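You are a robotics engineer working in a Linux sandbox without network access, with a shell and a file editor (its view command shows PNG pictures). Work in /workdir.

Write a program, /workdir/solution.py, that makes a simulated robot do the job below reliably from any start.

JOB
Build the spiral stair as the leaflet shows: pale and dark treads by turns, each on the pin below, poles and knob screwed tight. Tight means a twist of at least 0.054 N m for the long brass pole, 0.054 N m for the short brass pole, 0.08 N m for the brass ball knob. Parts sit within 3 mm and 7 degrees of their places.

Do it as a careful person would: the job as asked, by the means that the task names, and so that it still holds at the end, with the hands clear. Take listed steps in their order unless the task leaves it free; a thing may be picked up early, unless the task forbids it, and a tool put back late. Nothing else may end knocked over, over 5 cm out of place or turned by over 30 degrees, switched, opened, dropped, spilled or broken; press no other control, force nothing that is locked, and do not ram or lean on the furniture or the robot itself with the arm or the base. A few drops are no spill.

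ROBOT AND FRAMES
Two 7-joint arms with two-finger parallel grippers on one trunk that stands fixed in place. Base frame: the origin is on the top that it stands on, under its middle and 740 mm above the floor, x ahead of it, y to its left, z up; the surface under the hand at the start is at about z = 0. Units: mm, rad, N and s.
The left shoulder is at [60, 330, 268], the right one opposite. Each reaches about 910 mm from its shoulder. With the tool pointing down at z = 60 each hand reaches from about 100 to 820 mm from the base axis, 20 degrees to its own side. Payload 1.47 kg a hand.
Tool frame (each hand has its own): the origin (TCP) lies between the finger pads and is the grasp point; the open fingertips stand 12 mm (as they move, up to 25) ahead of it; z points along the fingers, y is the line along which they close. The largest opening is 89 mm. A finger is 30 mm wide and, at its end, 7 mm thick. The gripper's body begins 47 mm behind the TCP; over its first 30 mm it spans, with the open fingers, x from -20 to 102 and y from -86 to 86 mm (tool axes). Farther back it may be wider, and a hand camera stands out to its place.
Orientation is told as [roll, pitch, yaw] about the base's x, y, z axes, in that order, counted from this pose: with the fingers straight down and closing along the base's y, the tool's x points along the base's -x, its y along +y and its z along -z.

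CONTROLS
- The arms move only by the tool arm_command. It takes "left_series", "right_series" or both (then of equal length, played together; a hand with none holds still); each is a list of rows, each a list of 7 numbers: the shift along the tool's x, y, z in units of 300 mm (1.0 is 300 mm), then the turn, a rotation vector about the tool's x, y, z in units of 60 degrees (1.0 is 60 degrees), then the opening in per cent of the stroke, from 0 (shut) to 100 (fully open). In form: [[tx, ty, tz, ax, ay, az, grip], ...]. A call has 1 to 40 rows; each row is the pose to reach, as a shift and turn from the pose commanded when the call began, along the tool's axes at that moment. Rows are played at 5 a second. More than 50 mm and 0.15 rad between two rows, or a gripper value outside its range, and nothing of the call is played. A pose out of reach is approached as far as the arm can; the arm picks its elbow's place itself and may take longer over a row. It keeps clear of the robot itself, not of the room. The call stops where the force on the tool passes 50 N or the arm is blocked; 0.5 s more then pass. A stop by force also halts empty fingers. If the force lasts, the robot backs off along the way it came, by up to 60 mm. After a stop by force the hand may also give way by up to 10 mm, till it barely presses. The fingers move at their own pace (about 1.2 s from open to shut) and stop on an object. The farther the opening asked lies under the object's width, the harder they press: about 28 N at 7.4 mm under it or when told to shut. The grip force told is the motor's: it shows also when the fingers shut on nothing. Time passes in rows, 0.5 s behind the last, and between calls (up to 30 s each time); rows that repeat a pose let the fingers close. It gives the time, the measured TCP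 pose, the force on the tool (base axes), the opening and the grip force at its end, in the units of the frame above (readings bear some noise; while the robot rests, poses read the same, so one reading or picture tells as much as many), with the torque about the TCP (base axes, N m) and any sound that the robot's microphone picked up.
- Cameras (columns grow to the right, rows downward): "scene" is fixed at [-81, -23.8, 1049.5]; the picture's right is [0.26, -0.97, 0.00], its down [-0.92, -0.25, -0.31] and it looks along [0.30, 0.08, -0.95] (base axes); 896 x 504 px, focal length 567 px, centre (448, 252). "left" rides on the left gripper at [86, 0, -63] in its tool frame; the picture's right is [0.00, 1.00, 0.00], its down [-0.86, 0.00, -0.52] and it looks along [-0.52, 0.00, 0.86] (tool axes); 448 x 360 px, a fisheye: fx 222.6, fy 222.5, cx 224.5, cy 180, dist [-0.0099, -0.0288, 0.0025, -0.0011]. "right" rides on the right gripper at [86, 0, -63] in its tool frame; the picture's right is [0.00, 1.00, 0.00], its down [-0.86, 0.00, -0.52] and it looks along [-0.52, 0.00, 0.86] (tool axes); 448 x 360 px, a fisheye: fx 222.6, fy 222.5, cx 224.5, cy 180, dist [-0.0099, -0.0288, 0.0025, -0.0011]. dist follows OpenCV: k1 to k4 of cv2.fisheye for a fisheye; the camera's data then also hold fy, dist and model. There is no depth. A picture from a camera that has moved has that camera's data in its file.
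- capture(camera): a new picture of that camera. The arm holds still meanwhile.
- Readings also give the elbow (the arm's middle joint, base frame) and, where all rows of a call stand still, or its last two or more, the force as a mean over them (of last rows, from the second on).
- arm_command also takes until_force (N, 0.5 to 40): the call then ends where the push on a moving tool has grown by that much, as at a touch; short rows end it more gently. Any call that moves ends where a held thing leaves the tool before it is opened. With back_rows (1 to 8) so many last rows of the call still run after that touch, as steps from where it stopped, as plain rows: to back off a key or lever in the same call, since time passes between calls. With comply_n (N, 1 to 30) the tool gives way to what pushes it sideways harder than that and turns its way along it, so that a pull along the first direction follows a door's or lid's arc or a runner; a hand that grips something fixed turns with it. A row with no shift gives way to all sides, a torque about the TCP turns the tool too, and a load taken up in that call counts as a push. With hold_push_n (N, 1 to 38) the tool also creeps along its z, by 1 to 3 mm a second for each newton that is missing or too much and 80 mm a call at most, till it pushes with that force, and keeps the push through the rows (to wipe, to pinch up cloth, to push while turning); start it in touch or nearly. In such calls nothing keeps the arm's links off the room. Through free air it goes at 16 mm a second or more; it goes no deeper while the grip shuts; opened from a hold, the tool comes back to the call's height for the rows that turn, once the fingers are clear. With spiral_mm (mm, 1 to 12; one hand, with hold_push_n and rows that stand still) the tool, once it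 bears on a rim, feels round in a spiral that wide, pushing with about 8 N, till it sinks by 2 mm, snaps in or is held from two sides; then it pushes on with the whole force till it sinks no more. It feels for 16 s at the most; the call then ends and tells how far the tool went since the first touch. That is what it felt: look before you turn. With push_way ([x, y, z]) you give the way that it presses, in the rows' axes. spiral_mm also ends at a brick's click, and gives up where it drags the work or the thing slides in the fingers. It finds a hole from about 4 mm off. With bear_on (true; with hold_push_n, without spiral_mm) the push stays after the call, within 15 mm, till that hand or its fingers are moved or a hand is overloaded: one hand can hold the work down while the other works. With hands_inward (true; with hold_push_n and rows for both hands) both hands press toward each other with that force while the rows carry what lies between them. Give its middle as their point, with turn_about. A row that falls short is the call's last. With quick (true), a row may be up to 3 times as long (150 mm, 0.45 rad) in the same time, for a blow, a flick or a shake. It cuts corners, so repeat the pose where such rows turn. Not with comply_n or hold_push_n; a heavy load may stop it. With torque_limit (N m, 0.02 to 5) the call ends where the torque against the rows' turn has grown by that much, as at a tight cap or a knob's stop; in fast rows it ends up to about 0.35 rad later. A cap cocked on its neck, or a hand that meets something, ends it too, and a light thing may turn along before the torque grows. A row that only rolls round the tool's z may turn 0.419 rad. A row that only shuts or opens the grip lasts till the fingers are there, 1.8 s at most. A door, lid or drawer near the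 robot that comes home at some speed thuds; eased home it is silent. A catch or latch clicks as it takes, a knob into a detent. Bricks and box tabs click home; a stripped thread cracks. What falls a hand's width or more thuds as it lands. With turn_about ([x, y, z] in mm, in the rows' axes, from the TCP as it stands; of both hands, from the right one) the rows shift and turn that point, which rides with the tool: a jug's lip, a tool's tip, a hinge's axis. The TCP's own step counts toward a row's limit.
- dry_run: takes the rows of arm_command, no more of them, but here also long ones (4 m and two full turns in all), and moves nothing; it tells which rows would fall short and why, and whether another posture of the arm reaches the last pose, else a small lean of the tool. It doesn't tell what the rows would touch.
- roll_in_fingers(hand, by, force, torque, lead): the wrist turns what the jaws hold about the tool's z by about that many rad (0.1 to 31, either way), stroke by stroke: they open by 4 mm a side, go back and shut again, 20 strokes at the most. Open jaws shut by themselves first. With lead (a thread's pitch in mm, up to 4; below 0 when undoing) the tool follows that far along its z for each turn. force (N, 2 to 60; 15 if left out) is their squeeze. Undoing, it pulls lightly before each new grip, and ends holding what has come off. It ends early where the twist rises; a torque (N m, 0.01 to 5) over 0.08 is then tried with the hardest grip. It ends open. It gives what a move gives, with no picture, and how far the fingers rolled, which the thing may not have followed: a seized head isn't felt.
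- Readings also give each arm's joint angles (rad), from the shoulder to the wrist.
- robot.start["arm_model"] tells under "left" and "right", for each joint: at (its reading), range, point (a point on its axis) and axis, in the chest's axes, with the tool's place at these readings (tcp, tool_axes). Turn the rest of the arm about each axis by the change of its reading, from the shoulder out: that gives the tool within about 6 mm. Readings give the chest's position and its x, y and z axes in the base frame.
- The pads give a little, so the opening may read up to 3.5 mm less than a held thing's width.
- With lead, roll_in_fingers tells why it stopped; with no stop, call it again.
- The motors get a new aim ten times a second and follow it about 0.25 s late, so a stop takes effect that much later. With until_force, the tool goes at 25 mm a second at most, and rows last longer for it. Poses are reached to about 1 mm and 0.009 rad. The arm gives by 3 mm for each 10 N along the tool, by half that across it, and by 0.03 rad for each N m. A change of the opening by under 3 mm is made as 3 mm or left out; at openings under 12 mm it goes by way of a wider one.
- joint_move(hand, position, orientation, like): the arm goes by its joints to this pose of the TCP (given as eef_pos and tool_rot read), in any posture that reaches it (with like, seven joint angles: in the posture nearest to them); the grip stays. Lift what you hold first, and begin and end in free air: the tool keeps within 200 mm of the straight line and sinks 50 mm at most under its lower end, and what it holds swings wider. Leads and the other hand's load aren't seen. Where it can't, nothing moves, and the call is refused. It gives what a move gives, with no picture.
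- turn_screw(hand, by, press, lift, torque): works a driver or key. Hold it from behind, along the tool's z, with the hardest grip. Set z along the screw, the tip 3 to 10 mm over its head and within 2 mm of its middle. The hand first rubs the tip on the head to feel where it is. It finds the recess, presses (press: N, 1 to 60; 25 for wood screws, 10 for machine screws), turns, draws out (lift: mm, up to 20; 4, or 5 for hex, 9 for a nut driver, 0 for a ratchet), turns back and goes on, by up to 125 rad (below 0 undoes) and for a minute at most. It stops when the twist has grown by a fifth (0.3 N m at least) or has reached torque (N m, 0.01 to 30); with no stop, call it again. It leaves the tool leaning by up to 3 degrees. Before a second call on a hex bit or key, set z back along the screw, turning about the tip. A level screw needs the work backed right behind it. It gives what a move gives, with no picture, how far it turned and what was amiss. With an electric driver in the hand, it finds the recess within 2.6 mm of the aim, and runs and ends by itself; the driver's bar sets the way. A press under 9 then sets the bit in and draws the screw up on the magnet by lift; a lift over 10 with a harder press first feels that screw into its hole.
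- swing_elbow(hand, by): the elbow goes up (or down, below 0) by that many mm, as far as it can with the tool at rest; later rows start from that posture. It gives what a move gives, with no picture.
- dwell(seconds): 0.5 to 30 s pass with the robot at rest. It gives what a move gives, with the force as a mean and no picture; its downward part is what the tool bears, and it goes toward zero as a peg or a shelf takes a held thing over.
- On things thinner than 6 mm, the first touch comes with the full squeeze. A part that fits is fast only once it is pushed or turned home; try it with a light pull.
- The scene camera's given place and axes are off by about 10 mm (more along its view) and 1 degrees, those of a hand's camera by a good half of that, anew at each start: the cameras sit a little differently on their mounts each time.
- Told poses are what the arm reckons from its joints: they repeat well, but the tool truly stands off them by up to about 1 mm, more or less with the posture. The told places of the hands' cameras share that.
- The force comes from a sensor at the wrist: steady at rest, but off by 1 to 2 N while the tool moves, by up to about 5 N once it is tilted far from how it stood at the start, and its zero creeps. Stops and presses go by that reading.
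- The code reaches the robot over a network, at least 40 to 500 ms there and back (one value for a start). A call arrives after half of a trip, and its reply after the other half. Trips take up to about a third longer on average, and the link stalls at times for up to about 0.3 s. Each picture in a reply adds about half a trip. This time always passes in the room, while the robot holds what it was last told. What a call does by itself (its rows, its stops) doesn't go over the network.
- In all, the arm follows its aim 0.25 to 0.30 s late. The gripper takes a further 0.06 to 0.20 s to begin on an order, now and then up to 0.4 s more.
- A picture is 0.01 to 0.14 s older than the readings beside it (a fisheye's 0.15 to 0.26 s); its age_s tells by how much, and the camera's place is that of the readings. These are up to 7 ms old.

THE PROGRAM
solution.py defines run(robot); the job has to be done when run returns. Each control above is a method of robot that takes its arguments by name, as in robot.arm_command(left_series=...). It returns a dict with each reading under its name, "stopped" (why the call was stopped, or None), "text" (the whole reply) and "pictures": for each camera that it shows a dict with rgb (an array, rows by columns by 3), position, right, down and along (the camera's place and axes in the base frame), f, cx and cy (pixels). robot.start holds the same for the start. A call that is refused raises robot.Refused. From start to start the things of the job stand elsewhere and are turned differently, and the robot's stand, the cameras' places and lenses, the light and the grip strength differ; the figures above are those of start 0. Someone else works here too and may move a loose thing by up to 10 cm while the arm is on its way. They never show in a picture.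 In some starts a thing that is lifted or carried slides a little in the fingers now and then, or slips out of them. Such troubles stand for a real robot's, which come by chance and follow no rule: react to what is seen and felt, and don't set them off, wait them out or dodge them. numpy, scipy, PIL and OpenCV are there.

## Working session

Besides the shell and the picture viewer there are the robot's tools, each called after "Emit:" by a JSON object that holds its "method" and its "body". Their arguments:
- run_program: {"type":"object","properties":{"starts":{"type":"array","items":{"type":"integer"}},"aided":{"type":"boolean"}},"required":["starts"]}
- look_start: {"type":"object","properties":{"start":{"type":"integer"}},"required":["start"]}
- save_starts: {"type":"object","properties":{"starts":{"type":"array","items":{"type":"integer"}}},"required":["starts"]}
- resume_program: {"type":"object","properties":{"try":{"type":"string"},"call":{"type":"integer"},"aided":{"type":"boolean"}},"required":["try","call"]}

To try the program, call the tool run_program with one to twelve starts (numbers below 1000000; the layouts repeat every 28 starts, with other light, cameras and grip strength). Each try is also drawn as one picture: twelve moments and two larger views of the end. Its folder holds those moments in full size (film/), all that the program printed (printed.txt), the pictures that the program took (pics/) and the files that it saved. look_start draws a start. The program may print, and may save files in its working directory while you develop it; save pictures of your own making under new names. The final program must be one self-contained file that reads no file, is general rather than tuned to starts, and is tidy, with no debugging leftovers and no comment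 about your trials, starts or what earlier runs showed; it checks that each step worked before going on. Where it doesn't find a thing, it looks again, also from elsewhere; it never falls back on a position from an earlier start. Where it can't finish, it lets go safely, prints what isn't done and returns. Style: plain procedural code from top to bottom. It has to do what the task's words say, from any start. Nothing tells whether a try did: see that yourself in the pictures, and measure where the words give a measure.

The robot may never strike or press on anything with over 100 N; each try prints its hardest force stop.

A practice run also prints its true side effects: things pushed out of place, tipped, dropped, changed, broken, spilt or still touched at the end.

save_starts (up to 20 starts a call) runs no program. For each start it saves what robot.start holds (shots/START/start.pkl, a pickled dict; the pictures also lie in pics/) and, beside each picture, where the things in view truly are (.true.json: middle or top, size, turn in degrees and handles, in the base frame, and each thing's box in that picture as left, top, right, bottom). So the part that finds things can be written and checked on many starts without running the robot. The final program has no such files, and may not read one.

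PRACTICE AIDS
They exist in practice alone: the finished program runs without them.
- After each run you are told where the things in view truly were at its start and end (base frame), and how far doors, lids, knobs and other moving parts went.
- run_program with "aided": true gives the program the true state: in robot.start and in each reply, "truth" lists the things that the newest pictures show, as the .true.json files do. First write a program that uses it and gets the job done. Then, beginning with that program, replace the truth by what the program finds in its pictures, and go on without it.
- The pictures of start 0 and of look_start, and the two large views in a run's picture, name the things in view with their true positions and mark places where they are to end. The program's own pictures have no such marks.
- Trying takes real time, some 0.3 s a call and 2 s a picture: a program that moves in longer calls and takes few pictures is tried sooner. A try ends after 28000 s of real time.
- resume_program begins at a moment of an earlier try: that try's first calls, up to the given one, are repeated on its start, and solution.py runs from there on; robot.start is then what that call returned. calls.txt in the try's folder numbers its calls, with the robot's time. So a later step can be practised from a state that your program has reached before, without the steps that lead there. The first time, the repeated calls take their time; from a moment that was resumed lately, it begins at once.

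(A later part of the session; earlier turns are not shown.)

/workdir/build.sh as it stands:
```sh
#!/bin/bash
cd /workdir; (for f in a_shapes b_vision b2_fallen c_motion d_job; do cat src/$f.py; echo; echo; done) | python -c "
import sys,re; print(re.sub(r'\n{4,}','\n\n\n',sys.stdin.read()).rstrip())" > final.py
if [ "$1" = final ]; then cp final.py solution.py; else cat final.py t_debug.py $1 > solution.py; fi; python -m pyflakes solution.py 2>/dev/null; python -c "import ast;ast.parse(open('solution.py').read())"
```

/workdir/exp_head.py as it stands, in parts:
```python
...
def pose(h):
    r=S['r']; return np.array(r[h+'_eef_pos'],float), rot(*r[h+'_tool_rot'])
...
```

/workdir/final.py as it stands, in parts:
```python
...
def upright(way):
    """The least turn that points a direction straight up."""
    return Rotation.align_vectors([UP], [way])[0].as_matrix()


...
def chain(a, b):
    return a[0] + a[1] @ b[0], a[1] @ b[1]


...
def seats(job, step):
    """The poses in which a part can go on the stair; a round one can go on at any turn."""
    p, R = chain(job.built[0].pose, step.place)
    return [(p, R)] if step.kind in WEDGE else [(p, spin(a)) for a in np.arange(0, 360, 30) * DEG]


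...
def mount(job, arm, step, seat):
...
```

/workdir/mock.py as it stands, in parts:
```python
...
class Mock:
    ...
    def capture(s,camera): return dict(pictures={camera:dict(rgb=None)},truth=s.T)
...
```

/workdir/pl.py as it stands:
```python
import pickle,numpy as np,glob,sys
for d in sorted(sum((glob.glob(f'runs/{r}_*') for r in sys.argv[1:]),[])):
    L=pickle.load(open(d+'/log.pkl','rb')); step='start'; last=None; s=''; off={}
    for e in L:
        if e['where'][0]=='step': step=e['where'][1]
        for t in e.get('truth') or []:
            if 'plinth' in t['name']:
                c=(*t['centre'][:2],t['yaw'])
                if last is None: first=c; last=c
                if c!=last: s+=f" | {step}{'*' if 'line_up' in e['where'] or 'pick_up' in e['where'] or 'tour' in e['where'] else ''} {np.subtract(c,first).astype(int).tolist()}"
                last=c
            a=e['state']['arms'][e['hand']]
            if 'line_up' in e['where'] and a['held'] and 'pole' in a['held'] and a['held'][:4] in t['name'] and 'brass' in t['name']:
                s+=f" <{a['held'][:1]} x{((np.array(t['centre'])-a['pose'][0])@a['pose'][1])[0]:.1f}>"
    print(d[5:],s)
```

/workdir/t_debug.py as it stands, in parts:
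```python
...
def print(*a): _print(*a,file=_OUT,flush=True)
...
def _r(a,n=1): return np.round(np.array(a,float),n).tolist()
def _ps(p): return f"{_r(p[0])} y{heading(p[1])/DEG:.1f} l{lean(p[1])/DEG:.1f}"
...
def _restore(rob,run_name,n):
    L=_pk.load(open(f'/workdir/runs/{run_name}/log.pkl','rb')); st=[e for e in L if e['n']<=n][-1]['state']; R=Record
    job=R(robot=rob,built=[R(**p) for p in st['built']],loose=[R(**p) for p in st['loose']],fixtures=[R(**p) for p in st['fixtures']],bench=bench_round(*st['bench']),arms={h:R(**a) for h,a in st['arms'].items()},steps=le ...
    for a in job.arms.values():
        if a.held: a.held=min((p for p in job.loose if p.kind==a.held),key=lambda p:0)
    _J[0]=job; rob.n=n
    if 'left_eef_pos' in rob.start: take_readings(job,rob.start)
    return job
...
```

View /tmp/v.png

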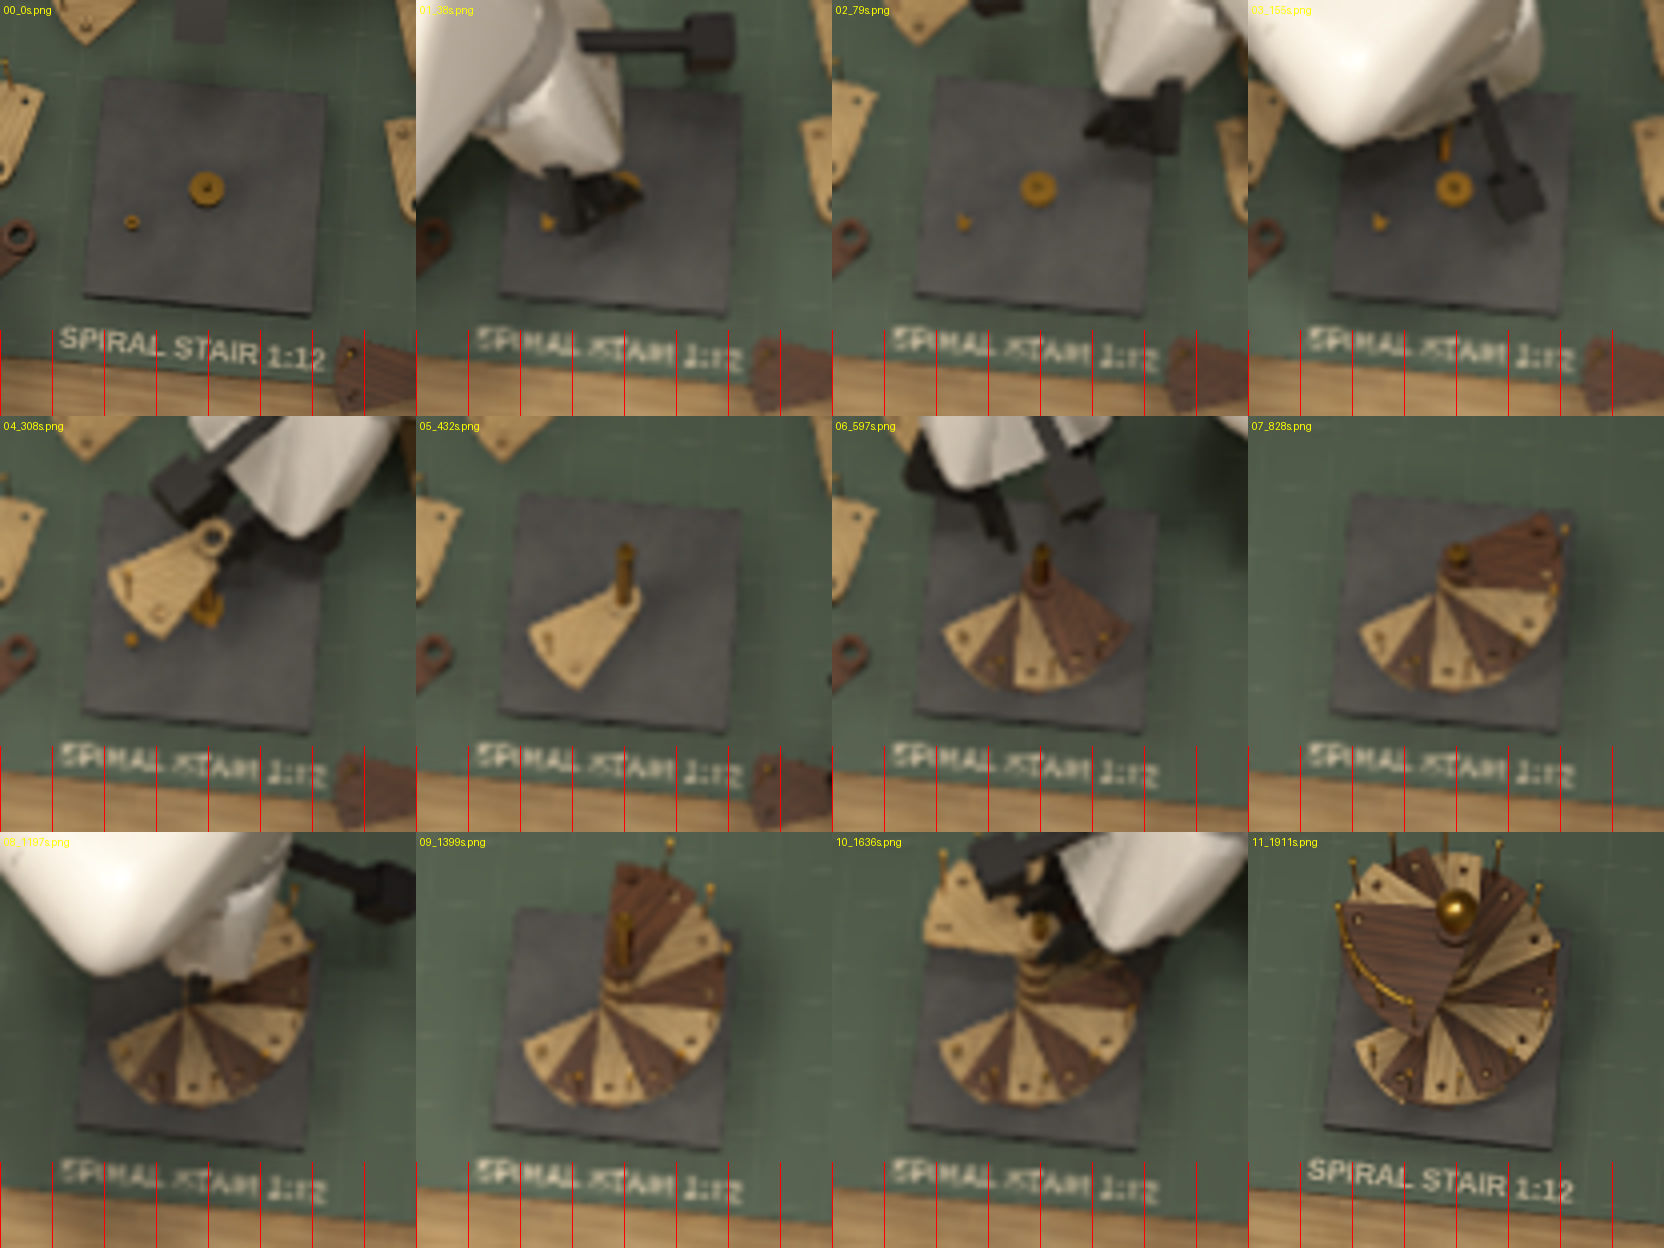

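```bash
cd /workdir && awk '$2>820 && $2<1215' runs/048_start211/calls.txt | awk '{printf "%s:%s:%s  ", $1,$2,substr($4,1,4)} END{print ""}' | fold -w 200; ls runs/048_start211/pics | grep png | awk -F_ '$1>380 && $1<520' | tr '\n' ' '; grep -A12 "choose short pole" runs/049_start211/debug.txt | cut -c1-250; python pl.py 046 047 049 | cut -c1-260
```

```text
328:820.8:arm_  329:823.1:arm_  330:825.4:join  331:827.8:join  332:829.4:arm_  333:831.8:arm_  334:834.0:join  335:835.5:arm_  336:836.0:capt  337:837.8:join  338:839.4:arm_  339:839.9:capt  340:842.
0:join  341:843.6:arm_  342:844.0:capt  343:846.4:arm_  344:848.1:join  345:849.8:arm_  346:850.3:capt  347:853.1:join  348:855.5:arm_  349:856.0:capt  350:858.2:join  351:859.9:arm_  352:860.5:capt  
353:862.4:arm_  354:864.6:join  355:866.2:arm_  356:868.6:arm_  357:871.0:join  358:872.7:arm_  359:873.1:capt  360:875.0:arm_  361:877.0:join  362:879.0:join  363:880.6:arm_  364:881.1:capt  365:883.
3:join  366:884.9:arm_  367:885.4:capt  368:914.7:arm_  369:916.4:join  370:918.1:arm_  371:920.3:join  372:922.5:join  373:924.8:arm_  374:925.3:capt  375:927.5:arm_  376:931.7:arm_  377:934.0:arm_  
378:936.0:arm_  379:938.2:arm_  380:941.0:arm_  381:943.6:join  382:946.3:join  383:948.9:join  384:951.5:join  385:953.1:arm_  386:953.6:capt  387:956.1:arm_  388:959.7:arm_  389:961.3:arm_  390:967.
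7:arm_  391:968.9:arm_  392:969.4:capt  393:971.8:arm_  394:975.2:arm_  395:975.7:capt  396:978.1:arm_  397:980.0:arm_  398:982.2:arm_  399:982.7:capt  400:984.9:arm_  401:987.4:join  402:989.8:join  
403:992.2:join  404:993.8:arm_  405:996.0:join  406:998.1:join  407:1000.5:arm_  408:1000.9:capt  409:1002.9:arm_  410:1007.1:arm_  411:1009.3:arm_  412:1011.7:arm_  413:1014.0:arm_  414:1016.0:arm_  
415:1019.0:join  416:1021.3:arm_  417:1021.8:capt  418:1024.1:arm_  419:1025.7:arm_  420:1027.3:arm_  421:1031.8:arm_  422:1033.5:arm_  423:1035.1:arm_  424:1038.3:arm_  425:1039.8:arm_  426:1041.5:ar
m_  427:1045.3:arm_  428:1046.9:arm_  429:1048.5:arm_  430:1052.4:arm_  431:1054.0:arm_  432:1055.6:arm_  433:1059.7:arm_  434:1061.3:arm_  435:1063.0:arm_  436:1066.8:arm_  437:1068.4:arm_  438:1070.
0:arm_  439:1073.7:arm_  440:1075.4:arm_  441:1077.0:arm_  442:1080.9:arm_  443:1082.5:arm_  444:1084.0:arm_  445:1087.7:arm_  446:1089.4:arm_  447:1090.9:arm_  448:1094.8:arm_  449:1096.4:arm_  450:1
097.9:arm_  451:1102.0:arm_  452:1103.5:arm_  453:1105.2:arm_  454:1109.4:arm_  455:1111.0:arm_  456:1112.6:arm_  457:1117.8:arm_  458:1119.3:arm_  459:1121.3:arm_  460:1197.3:roll  461:1199.5:arm_  4
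62:1201.7:arm_  463:1207.2:join  464:1209.0:join  465:1210.6:arm_  466:1211.2:capt  467:1213.2:arm_  
381_right.png 384_right.png 388_right.png 391_right.png 394_right.png 402_left.png 407_left.png 410_left.png 418_right.png 430_right.png 437_right.png 440_right.png 444_right.png 453_left.png 463_left.png 514_left.png   [396] choose short pole: [381.8, 367.0, 10.0] y-0.0 l0.1 0.3s left y30 l0 w12
  [410] pick_up [382.0, 365.7, 10.0] y-0.0 l0.0 q0.62 w12.0
  [414] see_load q0.60/0.65 d[-0.9, -0.5, -0.0] r[0.0, 0.5, -0.0] w12.0
  [414] line_up stair [325.0, 20.7, 10.0] y0.4 l0.0 axis [324.5, 20.2, 158.0] tool [322.7, 19.7, 235.1] y30.1 l179.3
  [418] feel True off [1.2, 0.2, 2.6] F[2.5, 0.3, -0.1] w12.0
  [420] feel True off [-0.7, 0.0, 3.5] F[1.0, 0.2, 0.5] w12.0
    421 roll_in_fingers ['time: 1102.5', 'fingers rolled: 19.024', 'strokes: 8', 'stopped: the twist at the wrist rose to the torque asked for'] [324.6, 20.8, 235.3] [330.6, -380.1, 250.0]
short pole is on
  [423] choose tread 8: [329.2, 270.4, 11.2] y-14.0 l0.6 3.5s left y-165 l0 w24 to [374.5, -163.1, 10.0] y180.0 l0.0 > right y-180 l28 w24
  [432] pick_up [329.3, 270.8, 10.2] y-14.3 l0.5 q0.81 w23.9
  [437] see_load q0.64/0.73 d[0.3, -0.3, 0.4] r[-0.6, -4.1, 0.8] w23.9
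  [440] feel True off [0.2, -0.5, 6.0] F[-0.1, 0.3, 0.6] w23.9
    455 arm_command ['time: 1182.0', 'stopped in row 4 (right hand): the held thing left the tool; the commanded pose is now the measured one'] [331.1, 420.2, 249.6] [389.2, -164.5, 109.5]
046_start159  <l x-0.0> | tread 1 [-1, 0, 0] | tread 3 [0, 0, 0] <s x0.7> | tread 8 [-1, 1, 0] | tread 10 [-1, 0, 0]
046_start161  <l x-0.6> | tread 1* [-1, 0, 0] <s x-0.2>
046_start167  <l x0.4> | tread 1* [-1, -1, 0] <s x0.7>
046_start168  <l x1.0> <s x2.0>
046_start169  <l x0.1> | tread 1* [-1, 1, 0] <s x0.7>
046_start170  <l x-0.1> | tread 1* [-1, 0, 0] <s x-0.3>
046_start171  <l x0.7> | tread 1* [-1, 0, 0] <s x1.1>
046_start172  <l x-0.7> <s x0.6>
046_start173  <l x-0.9> | tread 1* [-1, 1, 0] <s x-1.1>
046_start174  <l x0.2> <s x1.7> | tread 8 [-1, 0, 0]
046_start175  <l x-0.4> <s x-0.1>
046_start176  <l x-0.1> | tread 1* [-1, 0, 0] <s x0.5>
047_start159  <l x0.3> | tread 1 [-1, 0, 0] <s x0.9>
047_start173  <l x-0.4> | tread 1* [-1, 0, 0] | tread 5 [-1, 1, 0] | tread 6 [-1, 0, 0] <s x-0.0> | tread 8 [-1, 1, 0]
047_start174  <l x0.6> <s x1.2> | tread 8* [-1, 0, 0]
047_start177  <l x0.6> | tread 1* [-1, 0, 0] <s x0.2>
047_start178  <l x0.4> | tread 1* [-1, 0, 0] <s x1.0>
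047_start179  <l x1.4> <s x1.4>
047_start180  <l x-0.7> | tread 1* [-2, -1, 0] | tread 1 [-2, 0, 0] | tread 2 [-2, -1, 0] | tread 2 [-2, 0, 0] <s x-0.7> | tread 8 [-2, -1, 0]
047_start181  <l x0.0> | tread 1* [-1, 0, 0] | tread 1 [0, 0, 0] | tread 7 [-1, 1, 0] <s x1.3>
047_start182  <l x0.9> <s x1.1>
047_start183  <l x0.6> | tread 1* [-1, 0, 0] | tread 3 [0, 0, 0] <s x1.6> | tread 8 [-1, 0, 0]
047_start184  <l x2.3> | tread 5 [0, 1, 0] <s x1.1> | tread 8 [-1, 1, 0]
047_start185  <l x1.3> <s x2.1>
049_start186  <l x-1.6> | tread 1* [-1, -1, 0] | tread 1 [-1, 0, 0] <s x-1.2> | tread 8 [-2, -1, 0]
049_start187  <l x-0.9> | tread 1* [-1, 1, 0] <s x0.1> | tread 8 [-1, 0, 0]
049_start188  <l x-0.8> | tread 1* [0, 1, 0] <s x-0.5>
049_start189  <l x0.0> | tread 1 [-1, 0, 0] <s x1.5>
049_start190  <l x0.3> | tread 1* [-1, 0, 0] <s x0.7>
049_start191  <l x-0.7> | tread 1* [-1, 0, 0] <s x-0.1>
049_start192  <l x-0.5> | tread 1* [-1, 0, 0] <s x-0.2>
049_start193  <l x0.5> | tread 1* [-1, 0, 0] <s x0.8>
049_start194  <l x2.6> | tread 1* [-1, 1, 0] <s x1.1>
049_start200  <l x-0.9> <s x-0.5>
049_start210  <l x0.8> <s x-0.1>
049_start211  <l x-0.1> | tread 1* [-1, 0, 0] <s x-0.1>
```

```bash
cd /workdir && cat > t_x.py <<'E'

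def _tr(job,arm,tag):
    T=job.robot.capture(camera=arm.name)['truth']
    for t in T:
        if 'short' in t['name']: print(tag,'pole in tool',_r((np.array(t['centre'])-arm.pose[0])@arm.pose[1]),t['centre'],'tilt',t.get('tilt'),'tool',_ps(arm.pose),'F',_r(arm.force))
        if 'plinth' in t['name'] or 'long' in t['name'] or ('tread' in t['name'] and 165<t['centre'][2]<180): print(tag,t['name'],t['centre'],t['yaw'],t.get('tilt'))
_roll=roll
def roll(job,arm,**how):
    _tr(job,arm,'before roll'); r=_roll(job,arm,**how); _tr(job,arm,'after roll'); return r
def _run(rob):
    job=_restore(rob,'049_start211',414); arm=job.arms['left']
    for a in job.arms.values(): a.aim=a.pose
    _tr(job,arm,'start'); print('in_hand',_ps(arm.in_hand))
    step=job.steps[0]
    load=chain(arm.pose,arm.in_hand)
    seat=(seats(job,step)[0][0],upright(load[1][:,2])@load[1])
    mount(job,arm,step,seat); _tr(job,arm,'end')
E
./build.sh t_x.py
```

```text
(no output)
```

Emit:
{"method": "resume_program", "body": {"try": "048_start211", "call": 416, "aided": true}}

```text
start 211: the program ran to its end; ended at 1371 s after 121 calls; force stops 0; side effects: none; picture: runs/050_start211/film.png
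truly, at the start (base frame, mm): pale maple tread middle [151.0, -215.0, 34.0], turned 28.0 degrees; dark walnut tread middle [260.0, 170.0, 42.0], turned 107.0 degrees; pale maple tread middle [361.0, -122.0, 42.0], turned -15.0 degrees; dark walnut tread middle [466.0, 278.0, 42.0], turned -15.0 degrees; pale maple tread middle [465.0, 102.0, 42.0], turned 110.0 degrees; dark walnut tread middle [202.0, -117.0, 42.0], turned 80.0 degrees; pale maple tread middle [256.0, 278.0, 42.0], turned -15.0 degrees; dark walnut tread middle [337.0, -231.0, 42.0], turned 148.0 degrees; pale maple tread middle [466.0, -122.0, 42.0], turned -15.0 degrees; dark walnut tread middle [361.0, 278.0, 42.0], turned -15.0 degrees; pale maple tread middle [361.0, 178.0, 42.0], turned -15.0 degrees; railed landing middle [478.0, -268.0, 45.0], turned 26.0 degrees; long brass pole middle [438.0, 365.0, 74.0], turned 90.0 degrees; short brass pole middle [382.0, 365.0, 58.0], turned 90.0 degrees; brass ball knob middle [290.0, 365.0, 26.0], turned 90.0 degrees; teal t-shirt middle [303.0, 545.0, 34.0], its own corners (two of the hem, then the upper outer ends) [[372.0, 545.0, 2.0], [316.0, 545.0, 1.0], [275.0, 639.0, 1.0], [362.0, 463.0, 5.0]], the middle of its top edge [212.0, 550.0, 2.0], 21% lying open
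truly, at the end (base frame, mm): pale maple tread middle [150.0, -215.0, 34.0], turned 28.0 degrees; dark walnut tread middle [338.0, -3.0, 156.0], turned -90.0 degrees; pale maple tread middle [295.0, 43.0, 71.0], turned 119.0 degrees; dark walnut tread middle [466.0, 278.0, 42.0], turned -15.0 degrees; pale maple tread middle [350.0, 8.0, 173.0], turned -60.0 degrees; dark walnut tread middle [291.0, 27.0, 88.0], turned 149.0 degrees; pale maple tread middle [256.0, 278.0, 42.0], turned -15.0 degrees; dark walnut tread middle [306.0, -1.0, 121.0], turned -150.0 degrees; pale maple tread middle [294.0, 11.0, 104.0], turned 179.0 degrees; dark walnut tread middle [361.0, 278.0, 42.0], turned -15.0 degrees; pale maple tread middle [321.0, -6.0, 138.0], turned -120.0 degrees; railed landing middle [478.0, -268.0, 45.0], turned 26.0 degrees; short brass pole middle [323.0, 26.0, 206.0], turned 71.0 degrees; brass ball knob middle [290.0, 365.0, 26.0], turned 90.0 degrees; yellow duster middle [384.0, -495.0, 16.0], its own corners [[398.0, -522.0, 1.0], [309.0, -489.0, 1.0], [392.0, -546.0, 21.0], [520.0, -530.0, 1.0]], 28% lying open; slate plinth middle [323.0, 26.0, 29.0], turned -90.0 degrees
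END calls 535 real 226 left 7
```

```bash
cd /workdir && cp final_048.py solution.py && md5sum solution.py final_048.py && wc -l solution.py && cat runs/050_start211/debug.txt | cut -c1-220 | head -120
```

```text
5a55388a1af37f664c2f097743d4999b  solution.py
5a55388a1af37f664c2f097743d4999b  final_048.py
1854 solution.py
start pale maple tread [352.0, 3.0, 173.0] -60.0 2
start long brass pole [324.0, 20.0, 103.0] 76.0 0
start pole in tool [-0.1, -0.2, 31.9] [344.0, 31.0, 222.0] tilt 1 tool [343.8, 31.1, 253.9] y30.1 l180.0 F [0.1, 0.0, -0.1]
start slate plinth [324.0, 20.0, 29.0] -90.0 0
in_hand [-0.0, 0.0, 77.1] y30.2 l179.8
  [418] see_load q0.59/0.64 d[1.2, 0.0, 0.0] r[-0.0, -0.2, 0.0] w11.7
  [418] line_up stair [324.3, 20.8, 10.0] y0.1 l0.0 axis [323.7, 20.2, 158.0] tool [324.7, 20.8, 235.2] y30.1 l179.9
  [422] feel True off [-0.5, -0.3, 4.6] F[-1.6, -0.9, 0.5] w11.7
  [425] feel True off [0.4, 0.1, 10.1] F[0.1, 0.4, 1.2] w11.7
  [428] feel True off [0.3, -0.1, 10.3] F[0.2, 0.3, 0.8] w11.7
  [431] feel True off [-0.6, 0.5, 9.2] F[-0.4, 0.6, 0.3] w11.7
  [434] feel True off [0.5, -0.8, 10.5] F[-0.2, 0.2, 0.7] w11.7
  [437] feel True off [-0.2, 1.1, 8.9] F[0.1, 0.9, 0.3] w11.7
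  [440] feel True off [0.4, -0.4, 10.3] F[0.1, 0.3, 0.9] w11.7
  [443] feel True off [-0.3, -0.4, 10.3] F[-0.1, 0.2, 0.9] w11.7
  [446] feel True off [0.2, -0.0, 10.4] F[-0.2, 0.3, 0.7] w11.7
  [449] feel True off [0.1, 0.1, 10.5] F[-0.3, 0.5, 1.1] w11.7
  [452] feel True off [-0.5, 0.1, 9.5] F[-0.7, 0.6, 0.8] w11.7
  [455] feel True off [-0.1, -0.0, 8.7] F[-0.9, 0.4, 0.6] w11.7
  [458] feel True off [0.1, -0.4, 8.6] F[-0.3, 0.8, 0.4] w11.7
  [461] feel True off [0.4, 0.6, 8.8] F[-0.2, 0.8, 0.4] w11.7
  [464] feel True off [-0.0, -0.8, 10.3] F[0.0, 0.0, 0.8] w11.7
  [467] feel True off [-0.1, 0.7, 10.0] F[0.0, 0.3, 0.9] w11.7
  [470] feel True off [0.0, -0.4, 10.2] F[-0.1, 0.6, 1.1] w11.7
  [473] feel True off [0.1, -0.1, 10.2] F[0.0, 0.4, 1.0] w11.7
  [476] feel True off [-0.1, -0.2, 10.4] F[-0.1, 0.3, 0.8] w11.7
  [479] feel True off [0.1, 0.4, 10.3] F[0.1, 0.5, 0.8] w11.7
short pole: it does not go on; lining it up again
  [484] see_load q0.59/0.65 d[-0.4, 0.1, 0.0] r[-0.4, -0.1, -0.0] w11.7
  [484] line_up stair [323.8, 24.0, 10.0] y-0.2 l0.0 axis [323.0, 23.4, 158.0] tool [323.5, 24.3, 235.2] y30.4 l179.5
  [488] feel True off [-0.5, -0.7, 4.7] F[0.4, -2.0, -0.5] w11.7
  [491] feel True off [0.8, 0.4, 10.4] F[0.0, 0.6, 0.8] w11.7
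  [494] feel True off [-0.5, 0.4, 9.6] F[-0.6, 0.9, 0.2] w11.7
  [497] feel True off [0.4, -1.0, 10.6] F[-0.2, 0.6, 0.7] w11.7
  [500] feel True off [0.5, -0.0, 10.4] F[-0.2, 0.5, 0.8] w11.7
  [503] feel True off [0.4, -0.6, 10.5] F[-0.2, 0.4, 0.9] w11.7
  [506] feel True off [0.1, -0.5, 10.5] F[-0.2, -0.3, 0.4] w11.7
  [509] feel True off [0.4, -0.1, 10.7] F[-0.4, 0.4, 0.9] w11.7
  [512] feel True off [0.2, -0.8, 10.3] F[0.1, 0.5, 0.8] w11.7
  [515] feel True off [0.2, -0.1, 10.5] F[-0.3, 0.0, 0.6] w11.7
  [518] feel True off [-0.6, 0.2, 7.8] F[-0.6, 0.5, -0.8] w11.7
  [521] feel True off [0.1, 0.0, 9.4] F[-0.5, 0.6, 0.3] w11.7
  [524] feel True off [-0.2, 0.1, 4.8] F[-0.5, 0.4, -0.6] w11.7
  [526] feel True off [-0.0, 0.3, 5.8] F[-0.4, 0.4, 0.8] w11.7
before roll pale maple tread [350.0, 8.0, 173.0] -60.0 2
before roll long brass pole [323.0, 26.0, 103.0] 75.0 0
before roll pole in tool [-0.5, -0.1, 32.0] [323.0, 26.0, 209.0] tilt 0 tool [322.4, 26.2, 241.0] y30.5 l179.3 F [-0.4, 0.4, 0.8]
before roll slate plinth [323.0, 26.0, 29.0] -90.0 0
after roll pale maple tread [350.0, 8.0, 173.0] -60.0 2
after roll long brass pole [323.0, 26.0, 103.0] 75.0 0
after roll pole in tool [-0.3, -0.4, 32.2] [323.0, 26.0, 206.0] tilt 0 tool [323.3, 26.5, 238.2] y-29.4 l179.3 F [-0.2, 0.0, 0.4]
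after roll slate plinth [323.0, 26.0, 29.0] -90.0 0
before roll pale maple tread [350.0, 8.0, 173.0] -60.0 2
before roll long brass pole [323.0, 26.0, 103.0] 75.0 0
before roll pole in tool [-0.3, -0.4, 32.2] [323.0, 26.0, 206.0] tilt 0 tool [323.3, 26.5, 238.2] y-29.4 l179.3 F [-0.2, 0.0, 0.4]
before roll slate plinth [323.0, 26.0, 29.0] -90.0 0
    531 roll_in_fingers ['time: 1365.5', 'fingers rolled: 2.461', 'strokes: 3', 'stopped: the twist at the wrist rose to the torque asked for'] [322.2, 24.6, 237.9] [330.8, -380.1, 249.9]
after roll pale maple tread [350.0, 8.0, 173.0] -60.0 2
after roll long brass pole [323.0, 26.0, 103.0] 75.0 0
after roll pole in tool [-2.0, -0.1, 31.9] [323.0, 26.0, 206.0] tilt 0 tool [322.2, 24.6, 237.9] y56.5 l179.3 F [-0.3, 0.3, -0.1]
after roll slate plinth [323.0, 26.0, 29.0] -90.0 0
end pale maple tread [350.0, 8.0, 173.0] -60.0 2
end long brass pole [323.0, 26.0, 103.0] 75.0 0
end pole in tool [-2.3, -0.4, 96.0] [323.0, 26.0, 206.0] tilt 0 tool [322.3, 24.8, 302.0] y56.5 l179.4 F [-0.3, 0.6, -0.2]
calls 535 real 226 robot None
```

```bash
cd /workdir; grep -n "^def " src/d_job.py src/c_motion.py
```

```text
src/d_job.py:10:def look(job, arm):
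src/d_job.py:14:def tour(job, arm, stops):
src/d_job.py:29:def stair(job):
src/d_job.py:33:def set_stair(job, pose):
src/d_job.py:38:def seats(job, step):
src/d_job.py:44:def tip_height(job):
src/d_job.py:49:def on_pole(job, pose):
src/d_job.py:53:def first_sight(views):
src/d_job.py:59:def find_bench(job):
src/d_job.py:86:def follow_stair(job, views):
src/d_job.py:100:def left_on_pole(job, views, kind):
src/d_job.py:110:def missing(job):
src/d_job.py:118:def tell_colours(job, views, before):
src/d_job.py:131:def take_stock(job, views, spots=()):
src/d_job.py:160:def survey(job, part=None):
src/d_job.py:184:def grip_of(spot, between, R, width, mark=0.0, mounts=False, back=0.0):
src/d_job.py:191:def slant(pitch, yaw):
src/d_job.py:195:def clear_of_rest(kind, grip, way):
src/d_job.py:203:def step_grips(kind):
src/d_job.py:220:def step_pinches(kind):
src/d_job.py:235:def lying_grips(spot, between, rest, widths):
src/d_job.py:244:def knob_grips():
src/d_job.py:253:def pole_grips(body):
src/d_job.py:269:def drawn_back(tool, grip):
src/d_job.py:273:def hover(job, pose):
src/d_job.py:278:def room(job, arm, tool, grip, rise, cloud):
src/d_job.py:288:def imagine(job, arm, tool, part=None, grip=None):
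src/d_job.py:298:def clouds_for(job, arm, part):
src/d_job.py:304:def holds_at(job, part, pose, grips):
src/d_job.py:319:def beside_stair(job, kind, seat, tool):
src/d_job.py:327:def first_that_fits(job, part, holds, goals, on_stair=False):
src/d_job.py:344:def places_for(job, part, turns):
src/d_job.py:358:def has_fallen(part):
src/d_job.py:362:def resting_places(job, part):
src/d_job.py:373:def moves_by_way_of(job, step, part, pose, places, stops):
src/d_job.py:389:def shift_aside(job, part, places):
src/d_job.py:395:def choose(job, step):
src/d_job.py:422:def check_hold(job, arm):
src/d_job.py:427:def height_over(arm, tool):
src/d_job.py:431:def rise(job, arm, by):
src/d_job.py:435:def see_again(job, part, view):
src/d_job.py:455:def pick_up(job, arm, part, grip):
src/d_job.py:479:def see_load(job, arm, view):
src/d_job.py:506:def let_go(job, arm, by):
src/d_job.py:514:def put_down(job, arm, pose):
src/d_job.py:529:def put_aside(job, arm):
src/d_job.py:548:def see_axis(job, step, view, blockers):
src/d_job.py:558:def line_up(job, arm, step, seat):
src/d_job.py:575:def enter(job, arm, tool, rim):
src/d_job.py:599:def turn_to_pin(job, arm):
src/d_job.py:611:def swung(tool, hub, angle):
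src/d_job.py:615:def thread_on(job, arm, tool):
src/d_job.py:638:def roll(job, arm, **how):
src/d_job.py:644:def screw_on(job, arm, tool):
src/d_job.py:659:def lift_clear(job, arm):
src/d_job.py:665:def mount(job, arm, step, seat):
src/d_job.py:688:def check_seated(job, part, view):
src/d_job.py:694:def back_off(job):
src/d_job.py:706:def try_step(job, step):
src/d_job.py:723:def do_step(job, step):
src/d_job.py:736:def clear_hands(job):
src/d_job.py:747:def leaflet():
src/d_job.py:758:def new_job(robot):
src/d_job.py:767:def run(robot):
src/c_motion.py:3:def make_arm(start, name):
src/c_motion.py:12:def forward(arm, q):
src/c_motion.py:23:def solve(arm, pose, q, free=range(7)):
src/c_motion.py:37:def posture(arm, pose):
src/c_motion.py:48:def within_limits(arm, q, margin):
src/c_motion.py:52:def link_spheres(arm, q):
src/c_motion.py:68:def hand_corners(boxes):
src/c_motion.py:72:def box_gap(boxes, spheres):
src/c_motion.py:77:def sphere_gap(a, b):
src/c_motion.py:81:def bench_round(x, y, cloths=True):
src/c_motion.py:97:def partner(job, arm):
src/c_motion.py:101:def things(job):
src/c_motion.py:105:def obstacles(job, arm, without=()):
src/c_motion.py:113:def clearance(job, arm, q, pose, width, cloud, load=None):
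src/c_motion.py:133:def take_readings(job, reply):
src/c_motion.py:142:def at_pose(a, b, mm=3.0, angle=0.025):
src/c_motion.py:146:def sweep(start, end, step=40.0):
src/c_motion.py:153:def after_moving(job, arm, reply):
src/c_motion.py:162:def release(job, arm):
src/c_motion.py:173:def play(job, arm, poses, **options):
src/c_motion.py:186:def move(job, arm, pose, step=40.0):
src/c_motion.py:193:def feel(job, arm, pose, force, step=4.0):
src/c_motion.py:198:def set_grip(job, arm, percent):
src/c_motion.py:203:def line_gap(job, arm, q, poses, width, cloud, load=None):
src/c_motion.py:214:def crowding(job, arm, stops, width, cloud, load, least, margin, worst):
src/c_motion.py:235:def bulk(job, arm):
src/c_motion.py:240:def find_route(job, arm, goal, least=5.0, margin=0.0, swerves=([0, -0.35, 0, 0.25, 0, 0, 0],)):
src/c_motion.py:267:def hop(job, arm, q, pose):
src/c_motion.py:280:def draw_in(job, arm):
src/c_motion.py:291:def travel(job, arm, goal, detour=True):
src/c_motion.py:312:def camera_over(xy, height, pitch, yaw):
src/c_motion.py:318:def rest_pose(job, arm):
src/c_motion.py:323:def park(job, arm):
```

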